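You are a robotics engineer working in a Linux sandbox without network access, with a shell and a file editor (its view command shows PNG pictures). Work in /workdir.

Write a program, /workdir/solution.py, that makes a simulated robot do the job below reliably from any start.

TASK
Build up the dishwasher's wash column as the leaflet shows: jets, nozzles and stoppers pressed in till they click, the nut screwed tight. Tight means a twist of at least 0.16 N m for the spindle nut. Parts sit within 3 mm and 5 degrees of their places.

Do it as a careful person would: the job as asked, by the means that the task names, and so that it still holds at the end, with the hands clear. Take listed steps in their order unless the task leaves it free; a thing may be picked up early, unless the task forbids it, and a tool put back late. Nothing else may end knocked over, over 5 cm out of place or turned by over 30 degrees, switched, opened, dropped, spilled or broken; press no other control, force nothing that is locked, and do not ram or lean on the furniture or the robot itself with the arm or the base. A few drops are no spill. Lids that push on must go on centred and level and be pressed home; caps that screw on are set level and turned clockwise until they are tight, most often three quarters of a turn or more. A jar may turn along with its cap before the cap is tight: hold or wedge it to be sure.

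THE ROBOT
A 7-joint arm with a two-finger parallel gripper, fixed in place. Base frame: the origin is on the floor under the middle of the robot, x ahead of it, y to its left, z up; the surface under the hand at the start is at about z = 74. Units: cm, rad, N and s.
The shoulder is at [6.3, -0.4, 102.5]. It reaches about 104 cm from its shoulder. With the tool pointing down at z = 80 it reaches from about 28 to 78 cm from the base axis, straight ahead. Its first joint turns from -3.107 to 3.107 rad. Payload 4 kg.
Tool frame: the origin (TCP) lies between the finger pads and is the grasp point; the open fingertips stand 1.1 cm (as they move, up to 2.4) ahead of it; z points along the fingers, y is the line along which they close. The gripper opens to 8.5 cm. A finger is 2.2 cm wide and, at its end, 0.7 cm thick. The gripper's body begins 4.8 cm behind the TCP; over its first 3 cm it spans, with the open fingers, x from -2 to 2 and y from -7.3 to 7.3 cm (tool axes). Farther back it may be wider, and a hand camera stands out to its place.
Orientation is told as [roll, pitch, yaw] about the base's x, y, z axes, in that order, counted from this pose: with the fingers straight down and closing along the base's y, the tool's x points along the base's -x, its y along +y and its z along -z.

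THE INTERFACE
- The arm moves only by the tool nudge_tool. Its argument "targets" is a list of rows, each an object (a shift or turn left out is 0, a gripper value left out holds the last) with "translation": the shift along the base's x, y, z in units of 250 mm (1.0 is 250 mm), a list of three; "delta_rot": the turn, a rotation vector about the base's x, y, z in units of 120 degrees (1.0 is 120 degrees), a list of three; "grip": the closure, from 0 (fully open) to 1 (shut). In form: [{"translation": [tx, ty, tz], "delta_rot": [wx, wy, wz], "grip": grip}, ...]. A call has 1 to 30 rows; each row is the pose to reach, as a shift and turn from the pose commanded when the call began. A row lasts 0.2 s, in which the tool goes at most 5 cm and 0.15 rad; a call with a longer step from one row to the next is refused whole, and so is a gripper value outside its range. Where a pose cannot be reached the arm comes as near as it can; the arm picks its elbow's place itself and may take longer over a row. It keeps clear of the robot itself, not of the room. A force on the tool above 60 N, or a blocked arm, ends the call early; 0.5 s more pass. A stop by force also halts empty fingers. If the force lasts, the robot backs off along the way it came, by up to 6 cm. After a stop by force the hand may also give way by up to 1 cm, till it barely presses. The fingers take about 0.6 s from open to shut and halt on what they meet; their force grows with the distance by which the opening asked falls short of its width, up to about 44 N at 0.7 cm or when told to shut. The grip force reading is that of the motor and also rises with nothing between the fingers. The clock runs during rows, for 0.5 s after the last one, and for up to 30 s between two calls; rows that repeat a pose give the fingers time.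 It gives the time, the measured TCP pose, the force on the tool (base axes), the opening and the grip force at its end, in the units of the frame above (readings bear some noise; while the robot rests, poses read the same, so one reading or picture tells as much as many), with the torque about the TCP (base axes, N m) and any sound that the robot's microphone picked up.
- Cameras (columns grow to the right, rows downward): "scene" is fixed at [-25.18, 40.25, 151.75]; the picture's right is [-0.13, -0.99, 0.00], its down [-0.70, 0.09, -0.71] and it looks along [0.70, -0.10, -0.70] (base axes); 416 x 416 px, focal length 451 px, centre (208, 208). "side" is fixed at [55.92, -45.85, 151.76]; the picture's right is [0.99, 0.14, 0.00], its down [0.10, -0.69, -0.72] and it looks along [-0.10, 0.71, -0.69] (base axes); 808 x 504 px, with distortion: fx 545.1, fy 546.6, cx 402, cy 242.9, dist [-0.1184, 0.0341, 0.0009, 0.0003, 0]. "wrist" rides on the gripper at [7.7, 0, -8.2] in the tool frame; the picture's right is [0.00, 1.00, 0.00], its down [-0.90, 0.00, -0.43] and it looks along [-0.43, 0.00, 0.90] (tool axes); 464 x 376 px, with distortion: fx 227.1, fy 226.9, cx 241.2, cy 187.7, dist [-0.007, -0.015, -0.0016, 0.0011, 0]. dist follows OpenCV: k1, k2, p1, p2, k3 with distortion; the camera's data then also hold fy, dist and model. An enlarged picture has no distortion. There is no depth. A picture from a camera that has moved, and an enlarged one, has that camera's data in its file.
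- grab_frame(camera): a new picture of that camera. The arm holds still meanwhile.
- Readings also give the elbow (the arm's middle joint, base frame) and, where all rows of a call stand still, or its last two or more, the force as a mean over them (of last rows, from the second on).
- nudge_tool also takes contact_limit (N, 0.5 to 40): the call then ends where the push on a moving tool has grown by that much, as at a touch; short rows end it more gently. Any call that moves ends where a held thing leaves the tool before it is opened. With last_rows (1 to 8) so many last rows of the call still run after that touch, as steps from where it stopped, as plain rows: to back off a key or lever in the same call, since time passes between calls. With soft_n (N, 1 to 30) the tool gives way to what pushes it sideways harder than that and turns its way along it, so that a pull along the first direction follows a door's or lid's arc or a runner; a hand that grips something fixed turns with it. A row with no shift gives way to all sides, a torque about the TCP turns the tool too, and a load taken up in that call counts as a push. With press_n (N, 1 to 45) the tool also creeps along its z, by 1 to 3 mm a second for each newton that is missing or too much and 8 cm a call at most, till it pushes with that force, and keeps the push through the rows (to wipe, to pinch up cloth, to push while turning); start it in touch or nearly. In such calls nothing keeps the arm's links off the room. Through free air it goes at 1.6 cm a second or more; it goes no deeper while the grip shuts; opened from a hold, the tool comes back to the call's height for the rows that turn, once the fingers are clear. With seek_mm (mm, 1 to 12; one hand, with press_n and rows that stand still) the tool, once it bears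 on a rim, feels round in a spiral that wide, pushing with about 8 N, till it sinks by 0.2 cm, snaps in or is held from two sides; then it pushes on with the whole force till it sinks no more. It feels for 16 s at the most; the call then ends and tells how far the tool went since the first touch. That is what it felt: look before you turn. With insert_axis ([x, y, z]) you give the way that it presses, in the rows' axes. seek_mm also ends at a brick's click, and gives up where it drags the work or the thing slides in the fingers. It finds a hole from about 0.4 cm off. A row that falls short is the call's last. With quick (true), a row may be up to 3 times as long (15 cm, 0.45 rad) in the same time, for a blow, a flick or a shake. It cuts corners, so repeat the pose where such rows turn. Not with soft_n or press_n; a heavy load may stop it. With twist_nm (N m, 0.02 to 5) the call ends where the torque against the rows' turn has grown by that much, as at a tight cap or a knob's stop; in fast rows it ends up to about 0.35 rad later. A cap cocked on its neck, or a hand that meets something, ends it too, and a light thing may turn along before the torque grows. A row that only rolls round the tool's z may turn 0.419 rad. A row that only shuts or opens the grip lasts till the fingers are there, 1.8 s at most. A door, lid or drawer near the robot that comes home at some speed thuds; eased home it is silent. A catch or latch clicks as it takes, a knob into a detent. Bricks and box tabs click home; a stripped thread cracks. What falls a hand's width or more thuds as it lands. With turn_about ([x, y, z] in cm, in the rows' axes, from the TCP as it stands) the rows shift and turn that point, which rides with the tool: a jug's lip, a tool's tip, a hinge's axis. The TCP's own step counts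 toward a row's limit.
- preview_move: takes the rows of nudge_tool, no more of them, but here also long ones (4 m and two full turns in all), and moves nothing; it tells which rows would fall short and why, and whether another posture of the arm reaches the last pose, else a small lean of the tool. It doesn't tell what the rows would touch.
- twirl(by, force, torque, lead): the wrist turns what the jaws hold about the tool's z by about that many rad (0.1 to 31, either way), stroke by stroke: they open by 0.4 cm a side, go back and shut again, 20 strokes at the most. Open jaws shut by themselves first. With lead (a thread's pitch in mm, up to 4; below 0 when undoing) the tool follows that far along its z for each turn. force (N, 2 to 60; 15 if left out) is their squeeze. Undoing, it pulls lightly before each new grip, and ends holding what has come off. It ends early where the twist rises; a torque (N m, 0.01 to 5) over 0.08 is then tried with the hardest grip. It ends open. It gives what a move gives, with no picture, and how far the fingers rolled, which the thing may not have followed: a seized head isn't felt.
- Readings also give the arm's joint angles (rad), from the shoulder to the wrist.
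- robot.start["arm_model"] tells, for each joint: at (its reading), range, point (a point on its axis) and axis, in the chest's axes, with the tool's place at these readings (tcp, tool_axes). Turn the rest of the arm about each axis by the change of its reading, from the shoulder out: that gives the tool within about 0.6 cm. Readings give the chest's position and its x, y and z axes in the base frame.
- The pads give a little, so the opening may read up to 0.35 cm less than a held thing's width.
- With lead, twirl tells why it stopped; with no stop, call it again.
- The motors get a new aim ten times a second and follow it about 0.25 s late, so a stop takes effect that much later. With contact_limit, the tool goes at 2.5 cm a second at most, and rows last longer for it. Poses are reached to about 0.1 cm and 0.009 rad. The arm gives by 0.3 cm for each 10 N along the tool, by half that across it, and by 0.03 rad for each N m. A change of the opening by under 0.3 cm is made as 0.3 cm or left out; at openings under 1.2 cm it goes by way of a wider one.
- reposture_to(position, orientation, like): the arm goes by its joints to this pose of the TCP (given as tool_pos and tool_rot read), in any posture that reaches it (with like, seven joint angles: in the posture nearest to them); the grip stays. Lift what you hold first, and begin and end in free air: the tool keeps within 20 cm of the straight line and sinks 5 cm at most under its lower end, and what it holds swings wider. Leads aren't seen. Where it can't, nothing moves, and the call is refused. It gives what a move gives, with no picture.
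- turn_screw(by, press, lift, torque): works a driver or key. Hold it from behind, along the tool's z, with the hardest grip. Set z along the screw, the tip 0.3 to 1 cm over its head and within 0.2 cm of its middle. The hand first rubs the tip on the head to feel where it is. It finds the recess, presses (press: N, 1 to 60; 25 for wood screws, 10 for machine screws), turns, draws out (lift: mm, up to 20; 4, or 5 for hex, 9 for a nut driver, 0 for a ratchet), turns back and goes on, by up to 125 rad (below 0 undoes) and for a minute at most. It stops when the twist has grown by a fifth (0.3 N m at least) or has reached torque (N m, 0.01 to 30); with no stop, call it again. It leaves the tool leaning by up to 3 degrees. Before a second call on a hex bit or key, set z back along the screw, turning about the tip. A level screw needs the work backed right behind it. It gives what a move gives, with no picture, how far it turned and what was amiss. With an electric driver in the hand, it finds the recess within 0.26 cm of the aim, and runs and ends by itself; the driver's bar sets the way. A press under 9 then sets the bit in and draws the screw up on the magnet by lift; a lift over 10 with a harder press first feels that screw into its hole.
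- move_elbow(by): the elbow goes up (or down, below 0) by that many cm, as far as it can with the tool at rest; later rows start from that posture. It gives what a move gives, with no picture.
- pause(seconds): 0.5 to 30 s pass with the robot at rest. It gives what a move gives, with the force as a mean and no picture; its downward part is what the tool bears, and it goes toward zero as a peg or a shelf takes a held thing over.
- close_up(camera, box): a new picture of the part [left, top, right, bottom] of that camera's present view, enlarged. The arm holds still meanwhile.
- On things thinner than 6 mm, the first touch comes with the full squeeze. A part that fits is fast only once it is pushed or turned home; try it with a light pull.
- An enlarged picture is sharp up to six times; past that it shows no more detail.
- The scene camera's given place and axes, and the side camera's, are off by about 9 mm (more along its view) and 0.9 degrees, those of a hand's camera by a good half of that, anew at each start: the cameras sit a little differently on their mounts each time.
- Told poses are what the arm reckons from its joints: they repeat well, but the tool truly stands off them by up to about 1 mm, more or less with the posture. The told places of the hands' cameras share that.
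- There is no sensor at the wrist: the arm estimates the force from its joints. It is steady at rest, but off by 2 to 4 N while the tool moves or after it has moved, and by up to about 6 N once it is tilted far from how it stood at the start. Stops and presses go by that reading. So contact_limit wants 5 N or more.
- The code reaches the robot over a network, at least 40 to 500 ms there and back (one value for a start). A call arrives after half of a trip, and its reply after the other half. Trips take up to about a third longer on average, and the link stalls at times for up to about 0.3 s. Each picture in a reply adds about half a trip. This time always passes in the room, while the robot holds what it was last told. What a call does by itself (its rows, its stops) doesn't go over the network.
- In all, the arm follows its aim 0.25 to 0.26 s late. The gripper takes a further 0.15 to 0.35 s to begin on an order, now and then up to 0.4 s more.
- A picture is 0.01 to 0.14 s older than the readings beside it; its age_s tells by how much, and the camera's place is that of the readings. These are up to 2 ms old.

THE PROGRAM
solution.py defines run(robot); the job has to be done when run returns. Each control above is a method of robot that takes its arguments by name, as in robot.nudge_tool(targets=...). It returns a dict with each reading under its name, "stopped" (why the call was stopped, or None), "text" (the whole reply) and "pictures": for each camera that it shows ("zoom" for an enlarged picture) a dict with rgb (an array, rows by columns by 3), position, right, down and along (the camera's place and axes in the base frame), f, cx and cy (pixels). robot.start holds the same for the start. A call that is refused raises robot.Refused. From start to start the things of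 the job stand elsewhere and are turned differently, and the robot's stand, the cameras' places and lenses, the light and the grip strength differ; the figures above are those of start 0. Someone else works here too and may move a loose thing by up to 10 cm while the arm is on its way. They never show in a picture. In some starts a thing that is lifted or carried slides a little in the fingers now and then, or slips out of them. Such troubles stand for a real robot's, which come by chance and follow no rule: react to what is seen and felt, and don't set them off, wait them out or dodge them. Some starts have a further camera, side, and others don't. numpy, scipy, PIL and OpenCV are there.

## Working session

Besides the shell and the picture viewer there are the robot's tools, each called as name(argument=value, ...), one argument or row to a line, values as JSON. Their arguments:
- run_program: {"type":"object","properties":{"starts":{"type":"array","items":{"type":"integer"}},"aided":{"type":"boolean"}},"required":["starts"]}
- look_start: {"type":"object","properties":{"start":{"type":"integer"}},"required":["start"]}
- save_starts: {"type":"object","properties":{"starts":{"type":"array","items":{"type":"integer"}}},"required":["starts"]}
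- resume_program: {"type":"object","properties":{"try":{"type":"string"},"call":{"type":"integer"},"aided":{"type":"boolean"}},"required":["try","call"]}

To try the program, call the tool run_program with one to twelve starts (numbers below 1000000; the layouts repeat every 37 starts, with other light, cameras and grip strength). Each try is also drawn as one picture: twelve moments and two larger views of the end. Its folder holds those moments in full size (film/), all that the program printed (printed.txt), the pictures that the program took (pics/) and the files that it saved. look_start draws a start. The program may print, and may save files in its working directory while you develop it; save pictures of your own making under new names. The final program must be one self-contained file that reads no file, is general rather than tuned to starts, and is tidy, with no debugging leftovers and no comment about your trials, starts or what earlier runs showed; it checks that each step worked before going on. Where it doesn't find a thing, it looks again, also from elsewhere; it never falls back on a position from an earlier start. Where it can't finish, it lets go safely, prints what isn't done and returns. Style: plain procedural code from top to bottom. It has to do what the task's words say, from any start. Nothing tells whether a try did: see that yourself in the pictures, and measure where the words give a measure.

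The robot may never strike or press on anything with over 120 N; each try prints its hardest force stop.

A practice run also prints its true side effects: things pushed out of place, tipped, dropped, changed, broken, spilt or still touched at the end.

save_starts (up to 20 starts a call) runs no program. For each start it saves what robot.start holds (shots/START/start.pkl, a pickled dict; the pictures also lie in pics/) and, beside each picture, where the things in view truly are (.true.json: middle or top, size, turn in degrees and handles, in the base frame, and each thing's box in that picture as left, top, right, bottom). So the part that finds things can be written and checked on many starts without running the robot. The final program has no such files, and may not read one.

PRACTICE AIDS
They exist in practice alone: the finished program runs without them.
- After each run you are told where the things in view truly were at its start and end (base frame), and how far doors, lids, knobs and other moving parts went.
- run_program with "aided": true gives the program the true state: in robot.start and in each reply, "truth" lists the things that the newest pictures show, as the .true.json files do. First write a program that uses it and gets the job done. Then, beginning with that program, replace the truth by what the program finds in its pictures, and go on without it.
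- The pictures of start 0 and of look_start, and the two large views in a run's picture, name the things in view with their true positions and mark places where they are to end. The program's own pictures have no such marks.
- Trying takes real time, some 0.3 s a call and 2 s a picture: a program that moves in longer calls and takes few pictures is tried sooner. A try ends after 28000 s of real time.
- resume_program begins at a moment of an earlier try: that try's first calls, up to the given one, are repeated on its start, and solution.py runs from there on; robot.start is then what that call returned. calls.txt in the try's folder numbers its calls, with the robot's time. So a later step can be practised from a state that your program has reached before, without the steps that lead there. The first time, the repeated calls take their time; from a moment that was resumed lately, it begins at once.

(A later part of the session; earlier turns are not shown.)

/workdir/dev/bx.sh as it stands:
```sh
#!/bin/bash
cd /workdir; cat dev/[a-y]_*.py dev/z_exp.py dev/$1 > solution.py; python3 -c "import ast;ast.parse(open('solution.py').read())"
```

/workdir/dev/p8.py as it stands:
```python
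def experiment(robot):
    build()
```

```bash
cd /workdir/dev; cat i_survey.py j_grasp.py
```

```text
# ---------------------------------------------------------------- surveying the table

def put_camera(eye, heading, lean):
    rot = attitude(heading, lean)
    travel(eye - rot @ CAMERA, rot, FULL_WIDTH)


def straighten_arm():
    """Takes the hand high over the table, and the arm into the posture with the elbow up."""
    move(np.r_[state['pos'][:2], max(state['pos'][2], state['table'] + 36)])
    angle = azimuth(state['pos'])
    pos, heading = polar(50, angle, state['table'] + 38), angle + np.sign(state['reply']['joint angles'][6]) * np.pi / 2
    try:
        act('reposture_to', position=pos.tolist(), orientation=[0.0, 0.0, float(wrap(heading + np.pi))], like=posture(pos, attitude(heading)).tolist())
    except Setback:
        act('move_elbow', by=20)


def survey(middle, spread, radius=58.0):
    """Pictures of the table from an arc high over it."""
    angles, side = middle + np.linspace(spread, -spread, round(spread / 0.13) + 1), np.copysign(1, state['reply']['joint angles'][6])
    views = []
    for angle in angles if azimuth(state['pos']) > middle else angles[::-1]:
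        put_camera(polar(radius, angle, state['table'] + 45), angle + side * np.pi / 2, 0.25)
        views += [picture_of(polar(reach, angle + side * 3.3 / reach, state['table']), 44) for reach in (42, 78)]
    return views


def stereo_views(angle):
    """Three pictures of the far side of the table, taken a little apart."""
    put_camera(polar(56, angle, state['table'] + 45), angle, 0.75)
    pos, rot = state['aim']
    views = []
    for offset in ([0, 0, 0], [0, 3.5, 0], [3.2, 0, 1.5]):
        expect(move(pos + rot @ offset))
        views.append(picture_of(state['pos'] + state['rot'] @ [-10, 0, 30], np.inf))
    return views


def feel_block(column):
    """The height of the column's block, felt with the fingertips near one of its corners."""
    high, corner = state['aim'][0][2], column['pos'] + column['rot'] @ [7.5, -4.5, 0]
    heading = min(bearing(corner - column['pos']) + np.pi / 4 * np.array([1, 3, 5, 7]), key=lambda a: abs(wrap(a - azimuth(corner))))
    travel(np.r_[corner[:2], high], attitude(heading), 0)
    shift((corner[2] + tip_reach(0) + 3 - high) * UP)
    heights = [column['pos'][2] + 3]
    for _ in range(4):
        shift((column['pos'][2] - 3 + tip_reach(0) - state['pos'][2]) * UP, step=0.15, contact_limit=5)
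        heights.append(state['pos'][2] - tip_reach(0))
        shift(0.6 * UP)
        if abs(heights[-1] - heights[-2]) < 0.06:
            break
    shift((high - state['pos'][2]) * UP)
    return heights[-1]


def calibrate(column, views):
    """Finds the error of the hand camera's mount and the column's exact pose. Returns whether that worked."""
    pad_views, column_views = [], [view for view in views if in_picture(view, project(view, column['pos']))]
    for turn in (-2.2, -0.75, 0.75, 2.2):
        put_camera(column['pos'] + 30 * UP + 4.7 * flat(azimuth(column['pos']) + turn), azimuth(column['pos']) + turn, 0.0)
        column_views.append(picture_of(column['pos'], 30))
        if abs(turn) > 1:
            pad_views += [(picture_of(state['pos'] + state['rot'] @ [0.5, side * 4.55, 1.0], 6), side) for side in (-1, 1)]
    found, share = solve_camera(pad_views, column_views, np.r_[column['pos'][:2], feel_block(column)], bearing(column['rot'][:, 0]))
    if share > 0.5:
        state['camera error'], state['table'] = found[:6], found[8] - BLOCK[2]
        column.update(pos=found[6:9], rot=turned(found[9] * UP))
    return share > 0.5


def map_clutter(points):
    """Notes the height of the large things on the table that are no part of the job."""
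    room, table = state['room'], state['table']
    state['clutter'] = np.full(room['size'], table, np.float32)
    known = value_at(room, room_map(state['things'], 1.2), points)
    points = points[(points[:, 2] > table + 1.8) & (known < np.maximum(points[:, 2] - 5, table + 0.1))]
    _, voxels, counts = np.unique(np.floor(points / 1.2), axis=0, return_inverse=True, return_counts=True)
    points = points[counts[voxels.ravel()] >= 8]
    x, y = np.clip(cells_of(room, points) + 0.5, 0, room['size'][0] - 1).astype(int).T
    heights = state['clutter'].copy()
    np.maximum.at(heights, (y, x), np.where(points[:, 2] > table + 22, table + 34, points[:, 2] + 0.5))
    heights = cv2.morphologyEx(heights, cv2.MORPH_CLOSE, disc(room, 2.0))
    _, labels, sizes, _ = cv2.connectedComponentsWithStats(np.uint8(heights > table + 1))
    area = sizes[labels, cv2.CC_STAT_AREA] * room['cell'] ** 2
    state['clutter'], state['bulky'] = np.where(area < 30, np.float32(table), heights), np.where(area < 120, np.float32(table), heights)


def find_tray(views, kind):
    """The tray of this kind, or None. The rests for its arm lie on the side away from the column."""
    centre, trials = state['column']['pos'], [(None, None, 0.0)]
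    edges = np.vstack([outline(kind, None), rectangle(*TRAY_SIZE, 0)])
    for _, place, yaw in spot(views, window(centre, 64, 0.4), edges, state['table'] + 1.2, np.radians(np.arange(0, 360, 2)), 0.3, 8)[:4]:
        if not any(thing['kind'] in TRAY and apart(thing['pos'], place) < 20 for thing in state['things']):
            yaw += 0 if (place - centre) @ flat(yaw + np.pi / 2) * TRAY[kind]['rests'] > 0 else np.pi
            trials.append(fit(views, kind, np.r_[place[:2], state['table'] + TRAY_FLOOR], turned(yaw * UP), [0.5, 0.5, 0.01, 1e-4, 1e-4, 0.03], (7, 5, 3, 2)))
    pos, rot, share = max(trials, key=lambda trial: trial[2])
    return dict(kind=kind, pos=pos, rot=rot) if share > 0.4 else None


def candidates(views, kind, fallen=False):
    """Places and yaws at which the survey's pictures may show a thing of this kind, best first."""
    table, centre = state['table'], state['column']['pos']
    if kind in ARM:
        edges = outline(kind, None)
        finds = spot(views, window(centre, 64, 0.3), edges[edges[:, 2] == 0], table + 1.0 + ARM[kind]['depth'], np.radians(np.arange(0, 180, 2)), 0.3, 3)
        return [(place, yaw) for _, place, yaw in finds]
    grid, radius, top = window(centre, 64, 0.2), max(r for r, _ in PROFILE[kind]), max(z for _, z in PROFILE[kind])
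    if kind in COLOURED:
        level = table + (3.0 if kind == 'bung' and not fallen else 1.1)
        colour = fused(views, grid, level, lambda view: colour_mask(view['smooth'], kind))[..., 0]
        score = cv2.GaussianBlur(colour, (0, 0), 2) - 1.5 * cv2.blur(colour, (41, 41))
        return [(place, 0.0) for place, _ in peaks(score, grid, level, 0.12, 0.8)]
    if fallen:
        finds = spot(views, grid, rectangle(top, 2 * radius, 0, 0.1), table + 0.3 + radius, np.radians(np.arange(0, 180, 10)))
        return [(place, yaw) for _, place, yaw in finds]
    finds = spot(views, grid, np.vstack([circle(0, 0, 0, r, int(40 * r)) for r, z in PROFILE[kind] if z == top]), table + 0.3 + top)
    return [(place - top / 2 * UP, 0.0) for _, place, _ in finds]


def explained(kind, place):
    """Whether a known thing stands at the place and could have been taken for one of this kind."""
    if value_at(state['room'], state['bulky'], place) > state['table'] + 5:
        return True
    for thing in state['things']:
        local = (place - thing['pos']) @ thing['rot']
        if thing['kind'] in (*TRAY, 'spindle'):
            alike = False
        elif thing['kind'] in ARM:
            alike = kind not in COLOURED and abs(local[0]) < 16 and abs(local[1]) < 1.3 and (kind not in ARM or not thing.get('mounted'))
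        elif thing['kind'] == 'column':
            alike = kind not in COLOURED and local[2] < 0.3 and min(apart(local, well) for well in [(0, 0, 0), (*BUNG_WELL, 0), *[(*xy, 0) for xy in CUP_WELLS]]) < 1.5
        else:
            alike = (kind not in ARM and apart(place, centre_of(thing)) < 0.4 + max(r for r, _ in PROFILE[thing['kind']])
                     and (kind not in COLOURED or kind == thing['kind'] or (kind, thing['kind']) == ('nozzle', 'bush')))
        if alike:
            return True
    return False


def look_at(point, span, across=None):
    """A close picture of a point, as nearly from above as the arm and the room allow, or well across the view given."""
    heights, sights = room_map(state['things'], 2.0), room_map(state['things'], 0.0)
    now, now_rot = state['aim']
    options = []
    for distance in (max(21, 1.5 * span), max(29, 1.5 * span + 8)):
        for heading in azimuth(point) + np.arange(-6, 7) * 0.4:
            for lean, slant in ((0, 0), (0, -0.55), (0.3, 0), (0.55, 0.05), (0.55, 0.55), (0.85, 0.35), (0.85, 0.85)):
                rot, sight = attitude(heading, lean), attitude(heading, slant)[:, 2]
                pos = point - distance * sight - rot @ CAMERA
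                if strain(pos, rot) > 0.8 or headroom(state['room'], heights, np.vstack(underside(FULL_WIDTH, lean)) @ rot.T + pos) < 2:
                    continue
                angle = slant if across is None else np.arccos(np.clip(sight @ unit(point - across['pos']), -1, 1)) - 0.6
                hidden = headroom(state['room'], sights, point - np.outer(np.arange(4, distance, 0.4), sight)) < 0
                turn = abs(wrap(heading - azimuth(pos)) - wrap(heading_of(now_rot) - azimuth(now))) + abs(lean - lean_of(now_rot))
                options.append((4 * abs(angle) + abs(slant) + 2 * hidden + strain(pos, rot) + 0.2 * turn + 0.05 * distance, pos, rot))
    if not options:
        return None
    travel(*min(options, key=lambda option: option[0])[1:], None if state['held'] else FULL_WIDTH)
    return picture_of(point, span)


def gap_under(part):
    """How far a part seems to float over the table, tray, column or arm under it."""
    grid = window(part['pos'], 5, 0.05)
    under = cv2.erode(height_map(grid, [thing for thing in state['things'] if thing['kind'] not in PROFILE]), disc(grid, 0.2))
    gaps = [headroom(grid, under, placed(circle(0, 0, z, r), part['pos'], part['rot'])[:, :3]) for r, z in PROFILE[part['kind']] if r > 0]
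    return min([gap for gap in gaps if gap > -0.35], default=np.inf)


def rested(part):
    """The part, set down on what lies under it. Pictures tell its height less well than that does."""
    gap = gap_under(part)
    return dict(part, pos=part['pos'] - (gap if gap < 0.45 else 0) * UP)


def right_shade(part, view):
    """Whether a part is as light or dark as it should be; that tells the rings, the bush and the nut apart."""
    if part['kind'] not in TWO_SIDED:
        return True
    radius, height = np.mean(PROFILE[part['kind']], 0)
    core = placed(circle(0, 0, height, radius), part['pos'], part['rot'])[:, :3]
    colour = np.median(sample(view['smooth'], project(view, core)[None])[0], 0)
    light, brass = colour[0] / np.percentile(view['smooth'][..., 0], 60), colour_mask(colour, 'bush') > 0.3
    return {'bush': brass, 'ring': light > 0.95 and not brass, 'nut': light < 1.05 and not brass}[part['kind']]


def examine(kind, place, yaw, views):
    """The thing of this kind at the place, seen closely, or None if there is none."""
    pos, rot = place, turned(yaw * UP)
    close = [look_at(place, 20 if kind in ARM else 9)]
    close += [look_at(place, 20 if kind in ARM else 9, close[0])] if close[0] else []
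    close = [view for view in close if view]
    if not close:
        return None
    if kind in ARM:
        trials = [fit(close + views, kind, pos, rot @ turned([0, pitch, 0]), [0.5, 0.5, 0.5, 0.02, 0.05, 0.05], (9, 7, 5, 3, 2)) for pitch in (-0.08, 0, 0.08)]
        pos, rot, share = max(trials, key=lambda trial: trial[2])
        return dict(kind=kind, pos=pos, rot=rot) if share > 0.3 else None
    part, share = identify(close, kind, place, 1.8)
    if kind in TWO_SIDED and part['rot'][2, 2] < 0:
        part.update(pos=part['pos'] + 2 * middle_of(kind) * part['rot'][:, 2], rot=part['rot'] * [1, -1, -1])
    if share < (0.5 if gap_under(part) < 0.45 else 0.7) or explained(kind, centre_of(part)) or not right_shade(part, close[0]):
        return None
    return rested(part)


def missing(kind):
    return COUNT[kind] - sum(thing['kind'] == kind for thing in state['things'])


def find_in(views, kind, fallen=False, tries=3):
    """Adds what is missing of a kind to the known things, as far as the survey's pictures lead to it."""
    for place, yaw in candidates(views, kind, fallen) if missing(kind) else []:
        if missing(kind) and tries and not explained(kind, place):
            thing = examine(kind, place, yaw, views)
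            state['things'] += [thing] if thing else []
            tries -= not thing


# ---------------------------------------------------------------- planning

def mounted(kind):
    return [thing for thing in state['things'] if thing['kind'] == kind and thing.get('mounted')]


def loose(kind):
    return [thing for thing in state['things'] if thing['kind'] == kind and not thing.get('mounted')]


def on_spindle(kind):
    return kind in (*TWO_SIDED, *ARM)


def proper_yaw(kind):
    return bearing(state['column']['rot'][:, 0]) + (np.pi / 2 if kind == 'rinse arm' else 0)


def seats(kind):
    """The free places for a part of this kind, each told as the part would be once it is mounted there."""
    base = mounted(PLUGS[kind][0])[0] if kind in PLUGS else state['column']
    if kind in PLUGS:
        spots = [(side * x, 0, 0) for x in PLUGS[kind][1] for side in (-1, 1)]
    elif on_spindle(kind):
        stack = sum(len(mounted(other)) * thickness for other, thickness in THICKNESS.items())
        spots = [(0, 0, BOSS_HEIGHT + stack + (ARM[kind]['depth'] if kind in ARM else 0))]
    else:
        spots = [(*BUNG_WELL, 0)] if kind == 'bung' else [(*well, -WELL_DEPTH) for well in CUP_WELLS]
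    places = [dict(kind=kind, pos=base['pos'] + base['rot'] @ spot, rot=turned(proper_yaw(kind) * UP), mounted=base, spot=np.array(spot, float)) for spot in spots]
    return [place for place in places if all(np.linalg.norm(place['pos'] - other['pos']) > 1 for other in mounted(kind))]


def riders(arm):
    return [thing for thing in state['things'] if thing.get('mounted') is arm]


def turn_arm_model(arm, yaw):
    """Notes that a mounted arm, with what is pressed into it, stands at this yaw."""
    arm['rot'] = turned(yaw * UP)
    for plug in riders(arm):
        plug['pos'] = arm['pos'] + arm['rot'] @ plug['spot']


def contacts(part, for_seat):
    """Ways for the pads to meet a part: the hand's heading, the width between them, and the points at which they touch."""
    kind, axis = part['kind'], part['rot'][:, 2]
    radius, low, high = HOLD[kind][:3]
    line = part['pos'] + np.outer(np.linspace(low, high, 7)[1:-1], axis)
    if kind in ARM:
        return [(bearing(side * part['rot'][:, 0]), 2 * radius, line + x * part['rot'][:, 0]) for side in (-1, 1) for x in (0, -3.5, 3.5, -7, 7)]
    if abs(axis[2]) > 0.98:
        return [(heading, 2 * radius, line) for heading in np.arange(24) * np.pi / 12]
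    ways, corners = [(bearing(side * axis), 2 * radius, line) for side in (-1, 1)], np.vstack(solids_of(part))
    for heading in [] if for_seat else bearing(axis) + np.arange(48) * np.pi / 24:
        across = corners @ flat(heading + np.pi / 2)
        ends = np.array([corners[across < across.min() + 0.03].mean(0), corners[across > across.max() - 0.03].mean(0)])
        if abs(np.sin(heading - bearing(axis))) > 0.1 and np.ptp(across) > 0.88 * np.linalg.norm(ends[1] - ends[0]):
            ways.append((heading, np.ptp(across), ends))
    return ways


def in_hand(part, pos, rot, width):
    """The part in the frame of a hand at this pose. The pads set it straight if it lies nearly square to them."""
    held = dict(kind=part['kind'], pos=(part['pos'] - pos) @ rot, rot=rot.T @ part['rot'], width=width)
    if abs(held['rot'][1, 2]) < 0.21:
        centre, axis, across = centre_of(held) * [1, 0, 1], unit(held['rot'][:, 2] * [1, 0, 1]), np.array([0.0, 1.0, 0.0])
        held['rot'] = np.stack([np.cross(across, axis), across, axis], 1)
        held['pos'] = held['pos'] + centre - centre_of(held)
    return held


def upright_lean(held):
    """The hand's lean at which the held part stands upright."""
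    return np.arctan2(held['rot'][0, 2], -held['rot'][2, 2])


def finger_points(width, opening, lean):
    return np.vstack([underside(width, lean)[0], underside(opening, lean)[0]])


def effort(pos, rot):
    return max(strain(pos, rot), strain(pos + 6 * UP, rot))


def grips(part, for_seat):
    """Ways to take a part, best first. With for_seat, the pads leave free the end that goes into its seat."""
    kind, things, grid = part['kind'], others(part), window(centre_of(part), 12 if part['kind'] in ARM else 8, 0.05)
    fine, coarse = height_map(grid, things), room_map(things, 0.8)
    maps = [(gap, cv2.dilate(fine, disc(grid, margin)), cost) for gap, margin, cost in ((0.7, 0.35, 0), (0.4, 0.2, 0.15), (0.22, 0.1, 0.4))]
    slides, lifts, found = np.arange(-12, 13) * 0.1, np.arange(40) * 0.1, []
    for heading, width, line in contacts(part, for_seat):
        tip = tip_reach(width)
        for lean in np.radians([-30, -20, -15, -10, -5, 0, 10, 20, 30, 45, 60] if len(line) > 2 else [-15, 0, 20, 40]):
            rot = attitude(heading, lean)
            start = line.mean(0) - tip * rot[:, 2]
            held, load = in_hand(part, start, rot, width), effort(start, rot)
            if load >= 1 or for_seat and not can_stand(held):
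                continue
            doubt = sum(np.linalg.norm(turn_between(rot, tried)) < 0.3 for tried in part.get('tried', []))
            body = 0.5 - headroom(state['room'], coarse, underside(width + 1.4, lean)[1] @ rot.T + start)
            corners = lattice([-PAD_HALF_WIDTH, PAD_HALF_WIDTH], [0], [tip - 3.75, tip]) @ rot.T
            for gap, heights, cost in maps:
                starts = start + np.outer(slides, flat(heading))
                floor = -headroom(grid, heights, finger_points(width, width + 2 * gap, lean) @ rot.T + starts[:, None])
                poses = starts[:, None] + (np.maximum(floor + 0.05, body)[:, None] + lifts)[..., None] * UP
                x, _, z = np.moveaxis((line - poses[:, :, None]) @ rot, -1, 0)
                depth = np.clip(np.minimum(tip - z, PAD_HALF_WIDTH - np.abs(x)), -0.1, 0.7)
                depth = depth.mean(-1) if len(line) > 2 else 0.5 * depth.min(-1) + 0.2 * depth.max(-1)
                costs = np.interp(depth, [0.07, 0.08, 0.15, 0.35, 0.7], [99, 3, 1.6, 0.5, 0]) + 0.15 * np.abs(x.mean(-1)) + 0.03 * np.abs(tip - 1.1 - z.mean(-1))
                if for_seat:
                    spare = ((poses[:, :, None] + corners - part['pos']) @ part['rot'][:, 2]).min(-1) - HOLD[kind][3]
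                    costs += np.interp(spare, [-0.41, -0.4, -0.01, 0, 0.15], [99, 1.1, 0.8, 0.25, 0]) + 99 * (kind == 'nut') * (np.abs(x.mean(-1)) > 0.05)
                best = np.unravel_index(costs.argmin(), costs.shape)
                if costs[best] < 9:
                    found.append(dict(part=part, pos=poses[best], rot=rot, opening=width + 2 * gap, held=in_hand(part, poses[best], rot, width),
                                      floor=starts[best[0], 2] + floor[best[0]],
                                      cost=costs[best] + cost + 0.8 * doubt + 0.6 * load ** 2 + 0.5 * abs(lean) + 0.1 * apart(line.mean(0), centre_of(part))))
    return sorted(found, key=lambda grip: grip['cost'])


def can_stand(held):
    """Whether the hand can lean so that the held part stands upright; for the nut it must not lean at all."""
    lean = upright_lean(held)
    return abs(held['rot'][1, 2]) < 0.1 and (abs(lean) < 0.06 if held['kind'] == 'nut' else -0.75 < lean < 1.55)


def seat_maps(kind):
    """The free seats for a kind, each with the height maps that the fingers and the rest of the hand have to clear there."""
    things = [thing for thing in state['things'] if not (on_spindle(kind) and thing['kind'] == 'spindle')]
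    coarse, found = room_map(things, 0.6), []
    for seat in seats(kind):
        grid = window(seat['pos'], 12 if kind in ARM else 8, 0.1)
        found.append((seat, grid, cv2.dilate(height_map(grid, things), disc(grid, 0.2)), coarse))
    return found


def sag(seat):
    """How far a seat sinks under a push, since the arms rock on the spindle."""
    return ARM[PLUGS[seat['kind']][0]]['rock'] * abs(seat['spot'][0]) if seat['kind'] in PLUGS else 0.0


def seating(held, maps):
    """The best way to put the held part on a free seat, or None. It tells the hand's attitude, and how far short of the seat it has to stop."""
    kind, lean, found = held['kind'], upright_lean(held), []
    fingers, body = finger_points(held['width'], held['width'] + 0.8, lean), underside(held['width'] + 0.8, lean)[1]
    for seat, grid, fine, coarse in maps if can_stand(held) else []:
        for heading in proper_yaw(kind) + np.arange(0, 2 * np.pi, np.pi if kind in ARM else np.pi / 18):
            rot = attitude(heading, lean)
            pos = seat['pos'] - rot @ held['pos']
            load = max(effort(pos, rot), strain(pos + (10 if on_spindle(kind) else 3) * UP, rot))
            if load >= 1:
                continue
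            room = headroom(state['room'], coarse, body @ rot.T + pos) - sag(seat) - 0.2
            short = max(0, -room, -headroom(grid, fine, fingers @ rot.T + pos))
            if on_spindle(kind) and abs(held['pos'][0]) < 3:
                short = max(short, state['column']['pos'][2] + SPINDLE_HEIGHT - pos[2] - 4.4 * np.cos(lean))
            if short <= HOLD[kind][4] and not (kind in PLUGS and room < 0):
                turn = abs(wrap(heading - azimuth(pos)))
                found.append(dict(seat=seat, rot=rot, short=short, cost=0.8 * load ** 2 + 0.1 * short + 0.15 * max(0, 2 - room) + 0.05 * turn))
    return min(found, key=lambda way: way['cost'], default=None)


def parking_places():
    """Clear places on the trays' floors, the handiest first."""
    room, level = state['room'], state['table'] + TRAY_FLOOR
    clear = cv2.distanceTransform(np.uint8(np.abs(room_map(state['things'], 0) - level) < 0.1), cv2.DIST_L2, 5) * room['cell']
    y, x = np.indices(room['size']) * room['cell'] + (room['corner'] - SHOULDER[:2])[::-1, None, None]
    score = np.where(clear > 2, np.minimum(clear, 4.2) + 10 - np.maximum(np.abs(np.hypot(x, y) - 52), 8) / 6 + 0.01 * clear, 0).astype(np.float32)
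    return [place for place, _ in peaks(score, room, level, 0, 3)][:4]


def parking(held, places, heights):
    """The best way to lay the held part down so that it can be taken better: upright, or else a plug on its side."""
    kind, found = held['kind'], []
    corners = np.vstack(solids_of(held))
    for lean in np.r_[np.radians([-25, -10, 0, 15, 30, 45, 60]), np.clip(upright_lean(held), -0.45, 1.05)]:
        fingers, body = finger_points(held['width'], held['width'] + 1.0, lean), underside(held['width'] + 1.0, lean)[1]
        for place in places:
            for heading in azimuth(place) + np.arange(-5, 6) * 0.5:
                rot = attitude(heading, lean)
                pos = place - rot @ centre_of(held)
                pos[2] = place[2] - (corners @ rot[2]).min()
                drop = max(0, place[2] - pos[2] - (fingers @ rot[2]).min(), 0.5 - headroom(state['room'], heights, body @ rot.T + pos))
                axis, load = rot @ held['rot'][:, 2], effort(pos, rot)
                tilt = np.arccos(np.clip(abs(axis[2]) if kind in TWO_SIDED else axis[2], -1, 1))
                lying = abs(tilt - np.pi / 2) + 0.3 * max(0, abs(wrap(bearing(axis) - azimuth(place))) - 0.8)
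                miss = min(4 * tilt + 0.1, lying) if kind in COLOURED else min(tilt, lying + 1)
                if load < 1 and drop < 0.8:
                    found.append(dict(pos=pos + drop * UP, rot=rot, cost=2 * miss + drop + 0.6 * load ** 2 + 0.3 * abs(lean)
                                      + 0.01 * apart(place, state['pos']) + 0.02 * max(0, apart(place, SHOULDER) - 58)))
    return min(found, key=lambda way: way['cost'], default=None)


def swing_path(arm, yaw):
    """The hand's poses for turning a mounted arm to this yaw by one of its ends, or None if it cannot be done."""
    now, kind, found = bearing(arm['rot'][:, 0]), arm['kind'], []
    heights, width = room_map(others(arm, *riders(arm)), 0.8), ARM[kind]['width']
    hand = np.vstack(underside(width + 1.6, 0))
    angles = np.linspace(now, now + wrap(yaw - now), int(abs(wrap(yaw - now)) / 0.06) + 2)
    if any(headroom(state['room'], state['clutter'], arm['pos'] + np.outer([-17, -13, 13, 17], flat(angle))) < 2.5 for angle in angles):
        return None
    for end in (0, np.pi):
        for facing in (0, np.pi):
            path = [(arm['pos'] + (ARM[kind]['length'] / 2 - 4) * flat(angle + end) + (tip_reach(width) - 0.8 * ARM[kind]['depth']) * UP,
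                     attitude(angle + end + facing)) for angle in angles]
            load = max(effort(*pose) for pose in path)
            if load < 1 and all(headroom(state['room'], heights, hand @ rot.T + pos) > 0.3 for pos, rot in path):
                found.append((load, path))
    return min(found, key=lambda way: way[0], default=(0, None))[1]


def best_grip(parts, for_seat, dearest):
    """The best grip on one of these parts, either to mount it or to lay it down elsewhere; None if there is none."""
    options = sorted((grip for part in parts for grip in grips(part, for_seat) if grip['cost'] < dearest), key=lambda grip: grip['cost'])
    best, least = None, np.inf
    if options:
        maps, places, heights = seat_maps(parts[0]['kind']), parking_places(), room_map(state['things'], 0.8)
        for grip in options[:60 if for_seat else 25]:
            way = grip['cost'] < least - 0.3 and (seating(grip['held'], maps) if for_seat else parking(grip['held'], places, heights))
            if way and grip['cost'] + way['cost'] < least:
                best, least = dict(grip, way=way, for_seat=for_seat), grip['cost'] + way['cost']
    return best


def plan(kind):
    """How to go on with a kind of part: a grip, and the arm that has to be swung first, if any, with its new yaw.

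    A sure grip that leads to the seat comes first, then laying a part down where it is better to take, then any grip.
    """
    arms = [arm for name in ARM for arm in mounted(name)][::-1]
    awkward = [part for part in loose(kind) if not part.get('parked') and kind not in ARM]
    for parts, for_seat, dearest in ((loose(kind), True, 1.45), (awkward, False, 2.0), (loose(kind), True, 9), (loose(kind), False, 9)):
        grip = best_grip(parts, for_seat, dearest)
        if grip:
            return grip, None, None
        for turn in np.radians([30, -30, 60, -60, 90, -90]) if parts else []:
            for arm in arms:
                now = bearing(arm['rot'][:, 0])
                if swing_path(arm, now + turn):
                    turn_arm_model(arm, now + turn)
                    grip = best_grip(parts, for_seat, dearest)
                    turn_arm_model(arm, now)
                    if grip:
                        return grip, arm, now + turn
    return None, None, None
```

```bash
cd /workdir/dev; ./bx.sh p8.py; nproc; free -g; df -h /workdir | tail -1; du -sh /workdir/runs
```

```text
2
               total        used        free      shared  buff/cache   available
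Mem:               3           0           3           0           0           3
Swap:              0           0           0
/dev/vda        252G  3.8G   78G   5% /
2.3G	/workdir/runs
```

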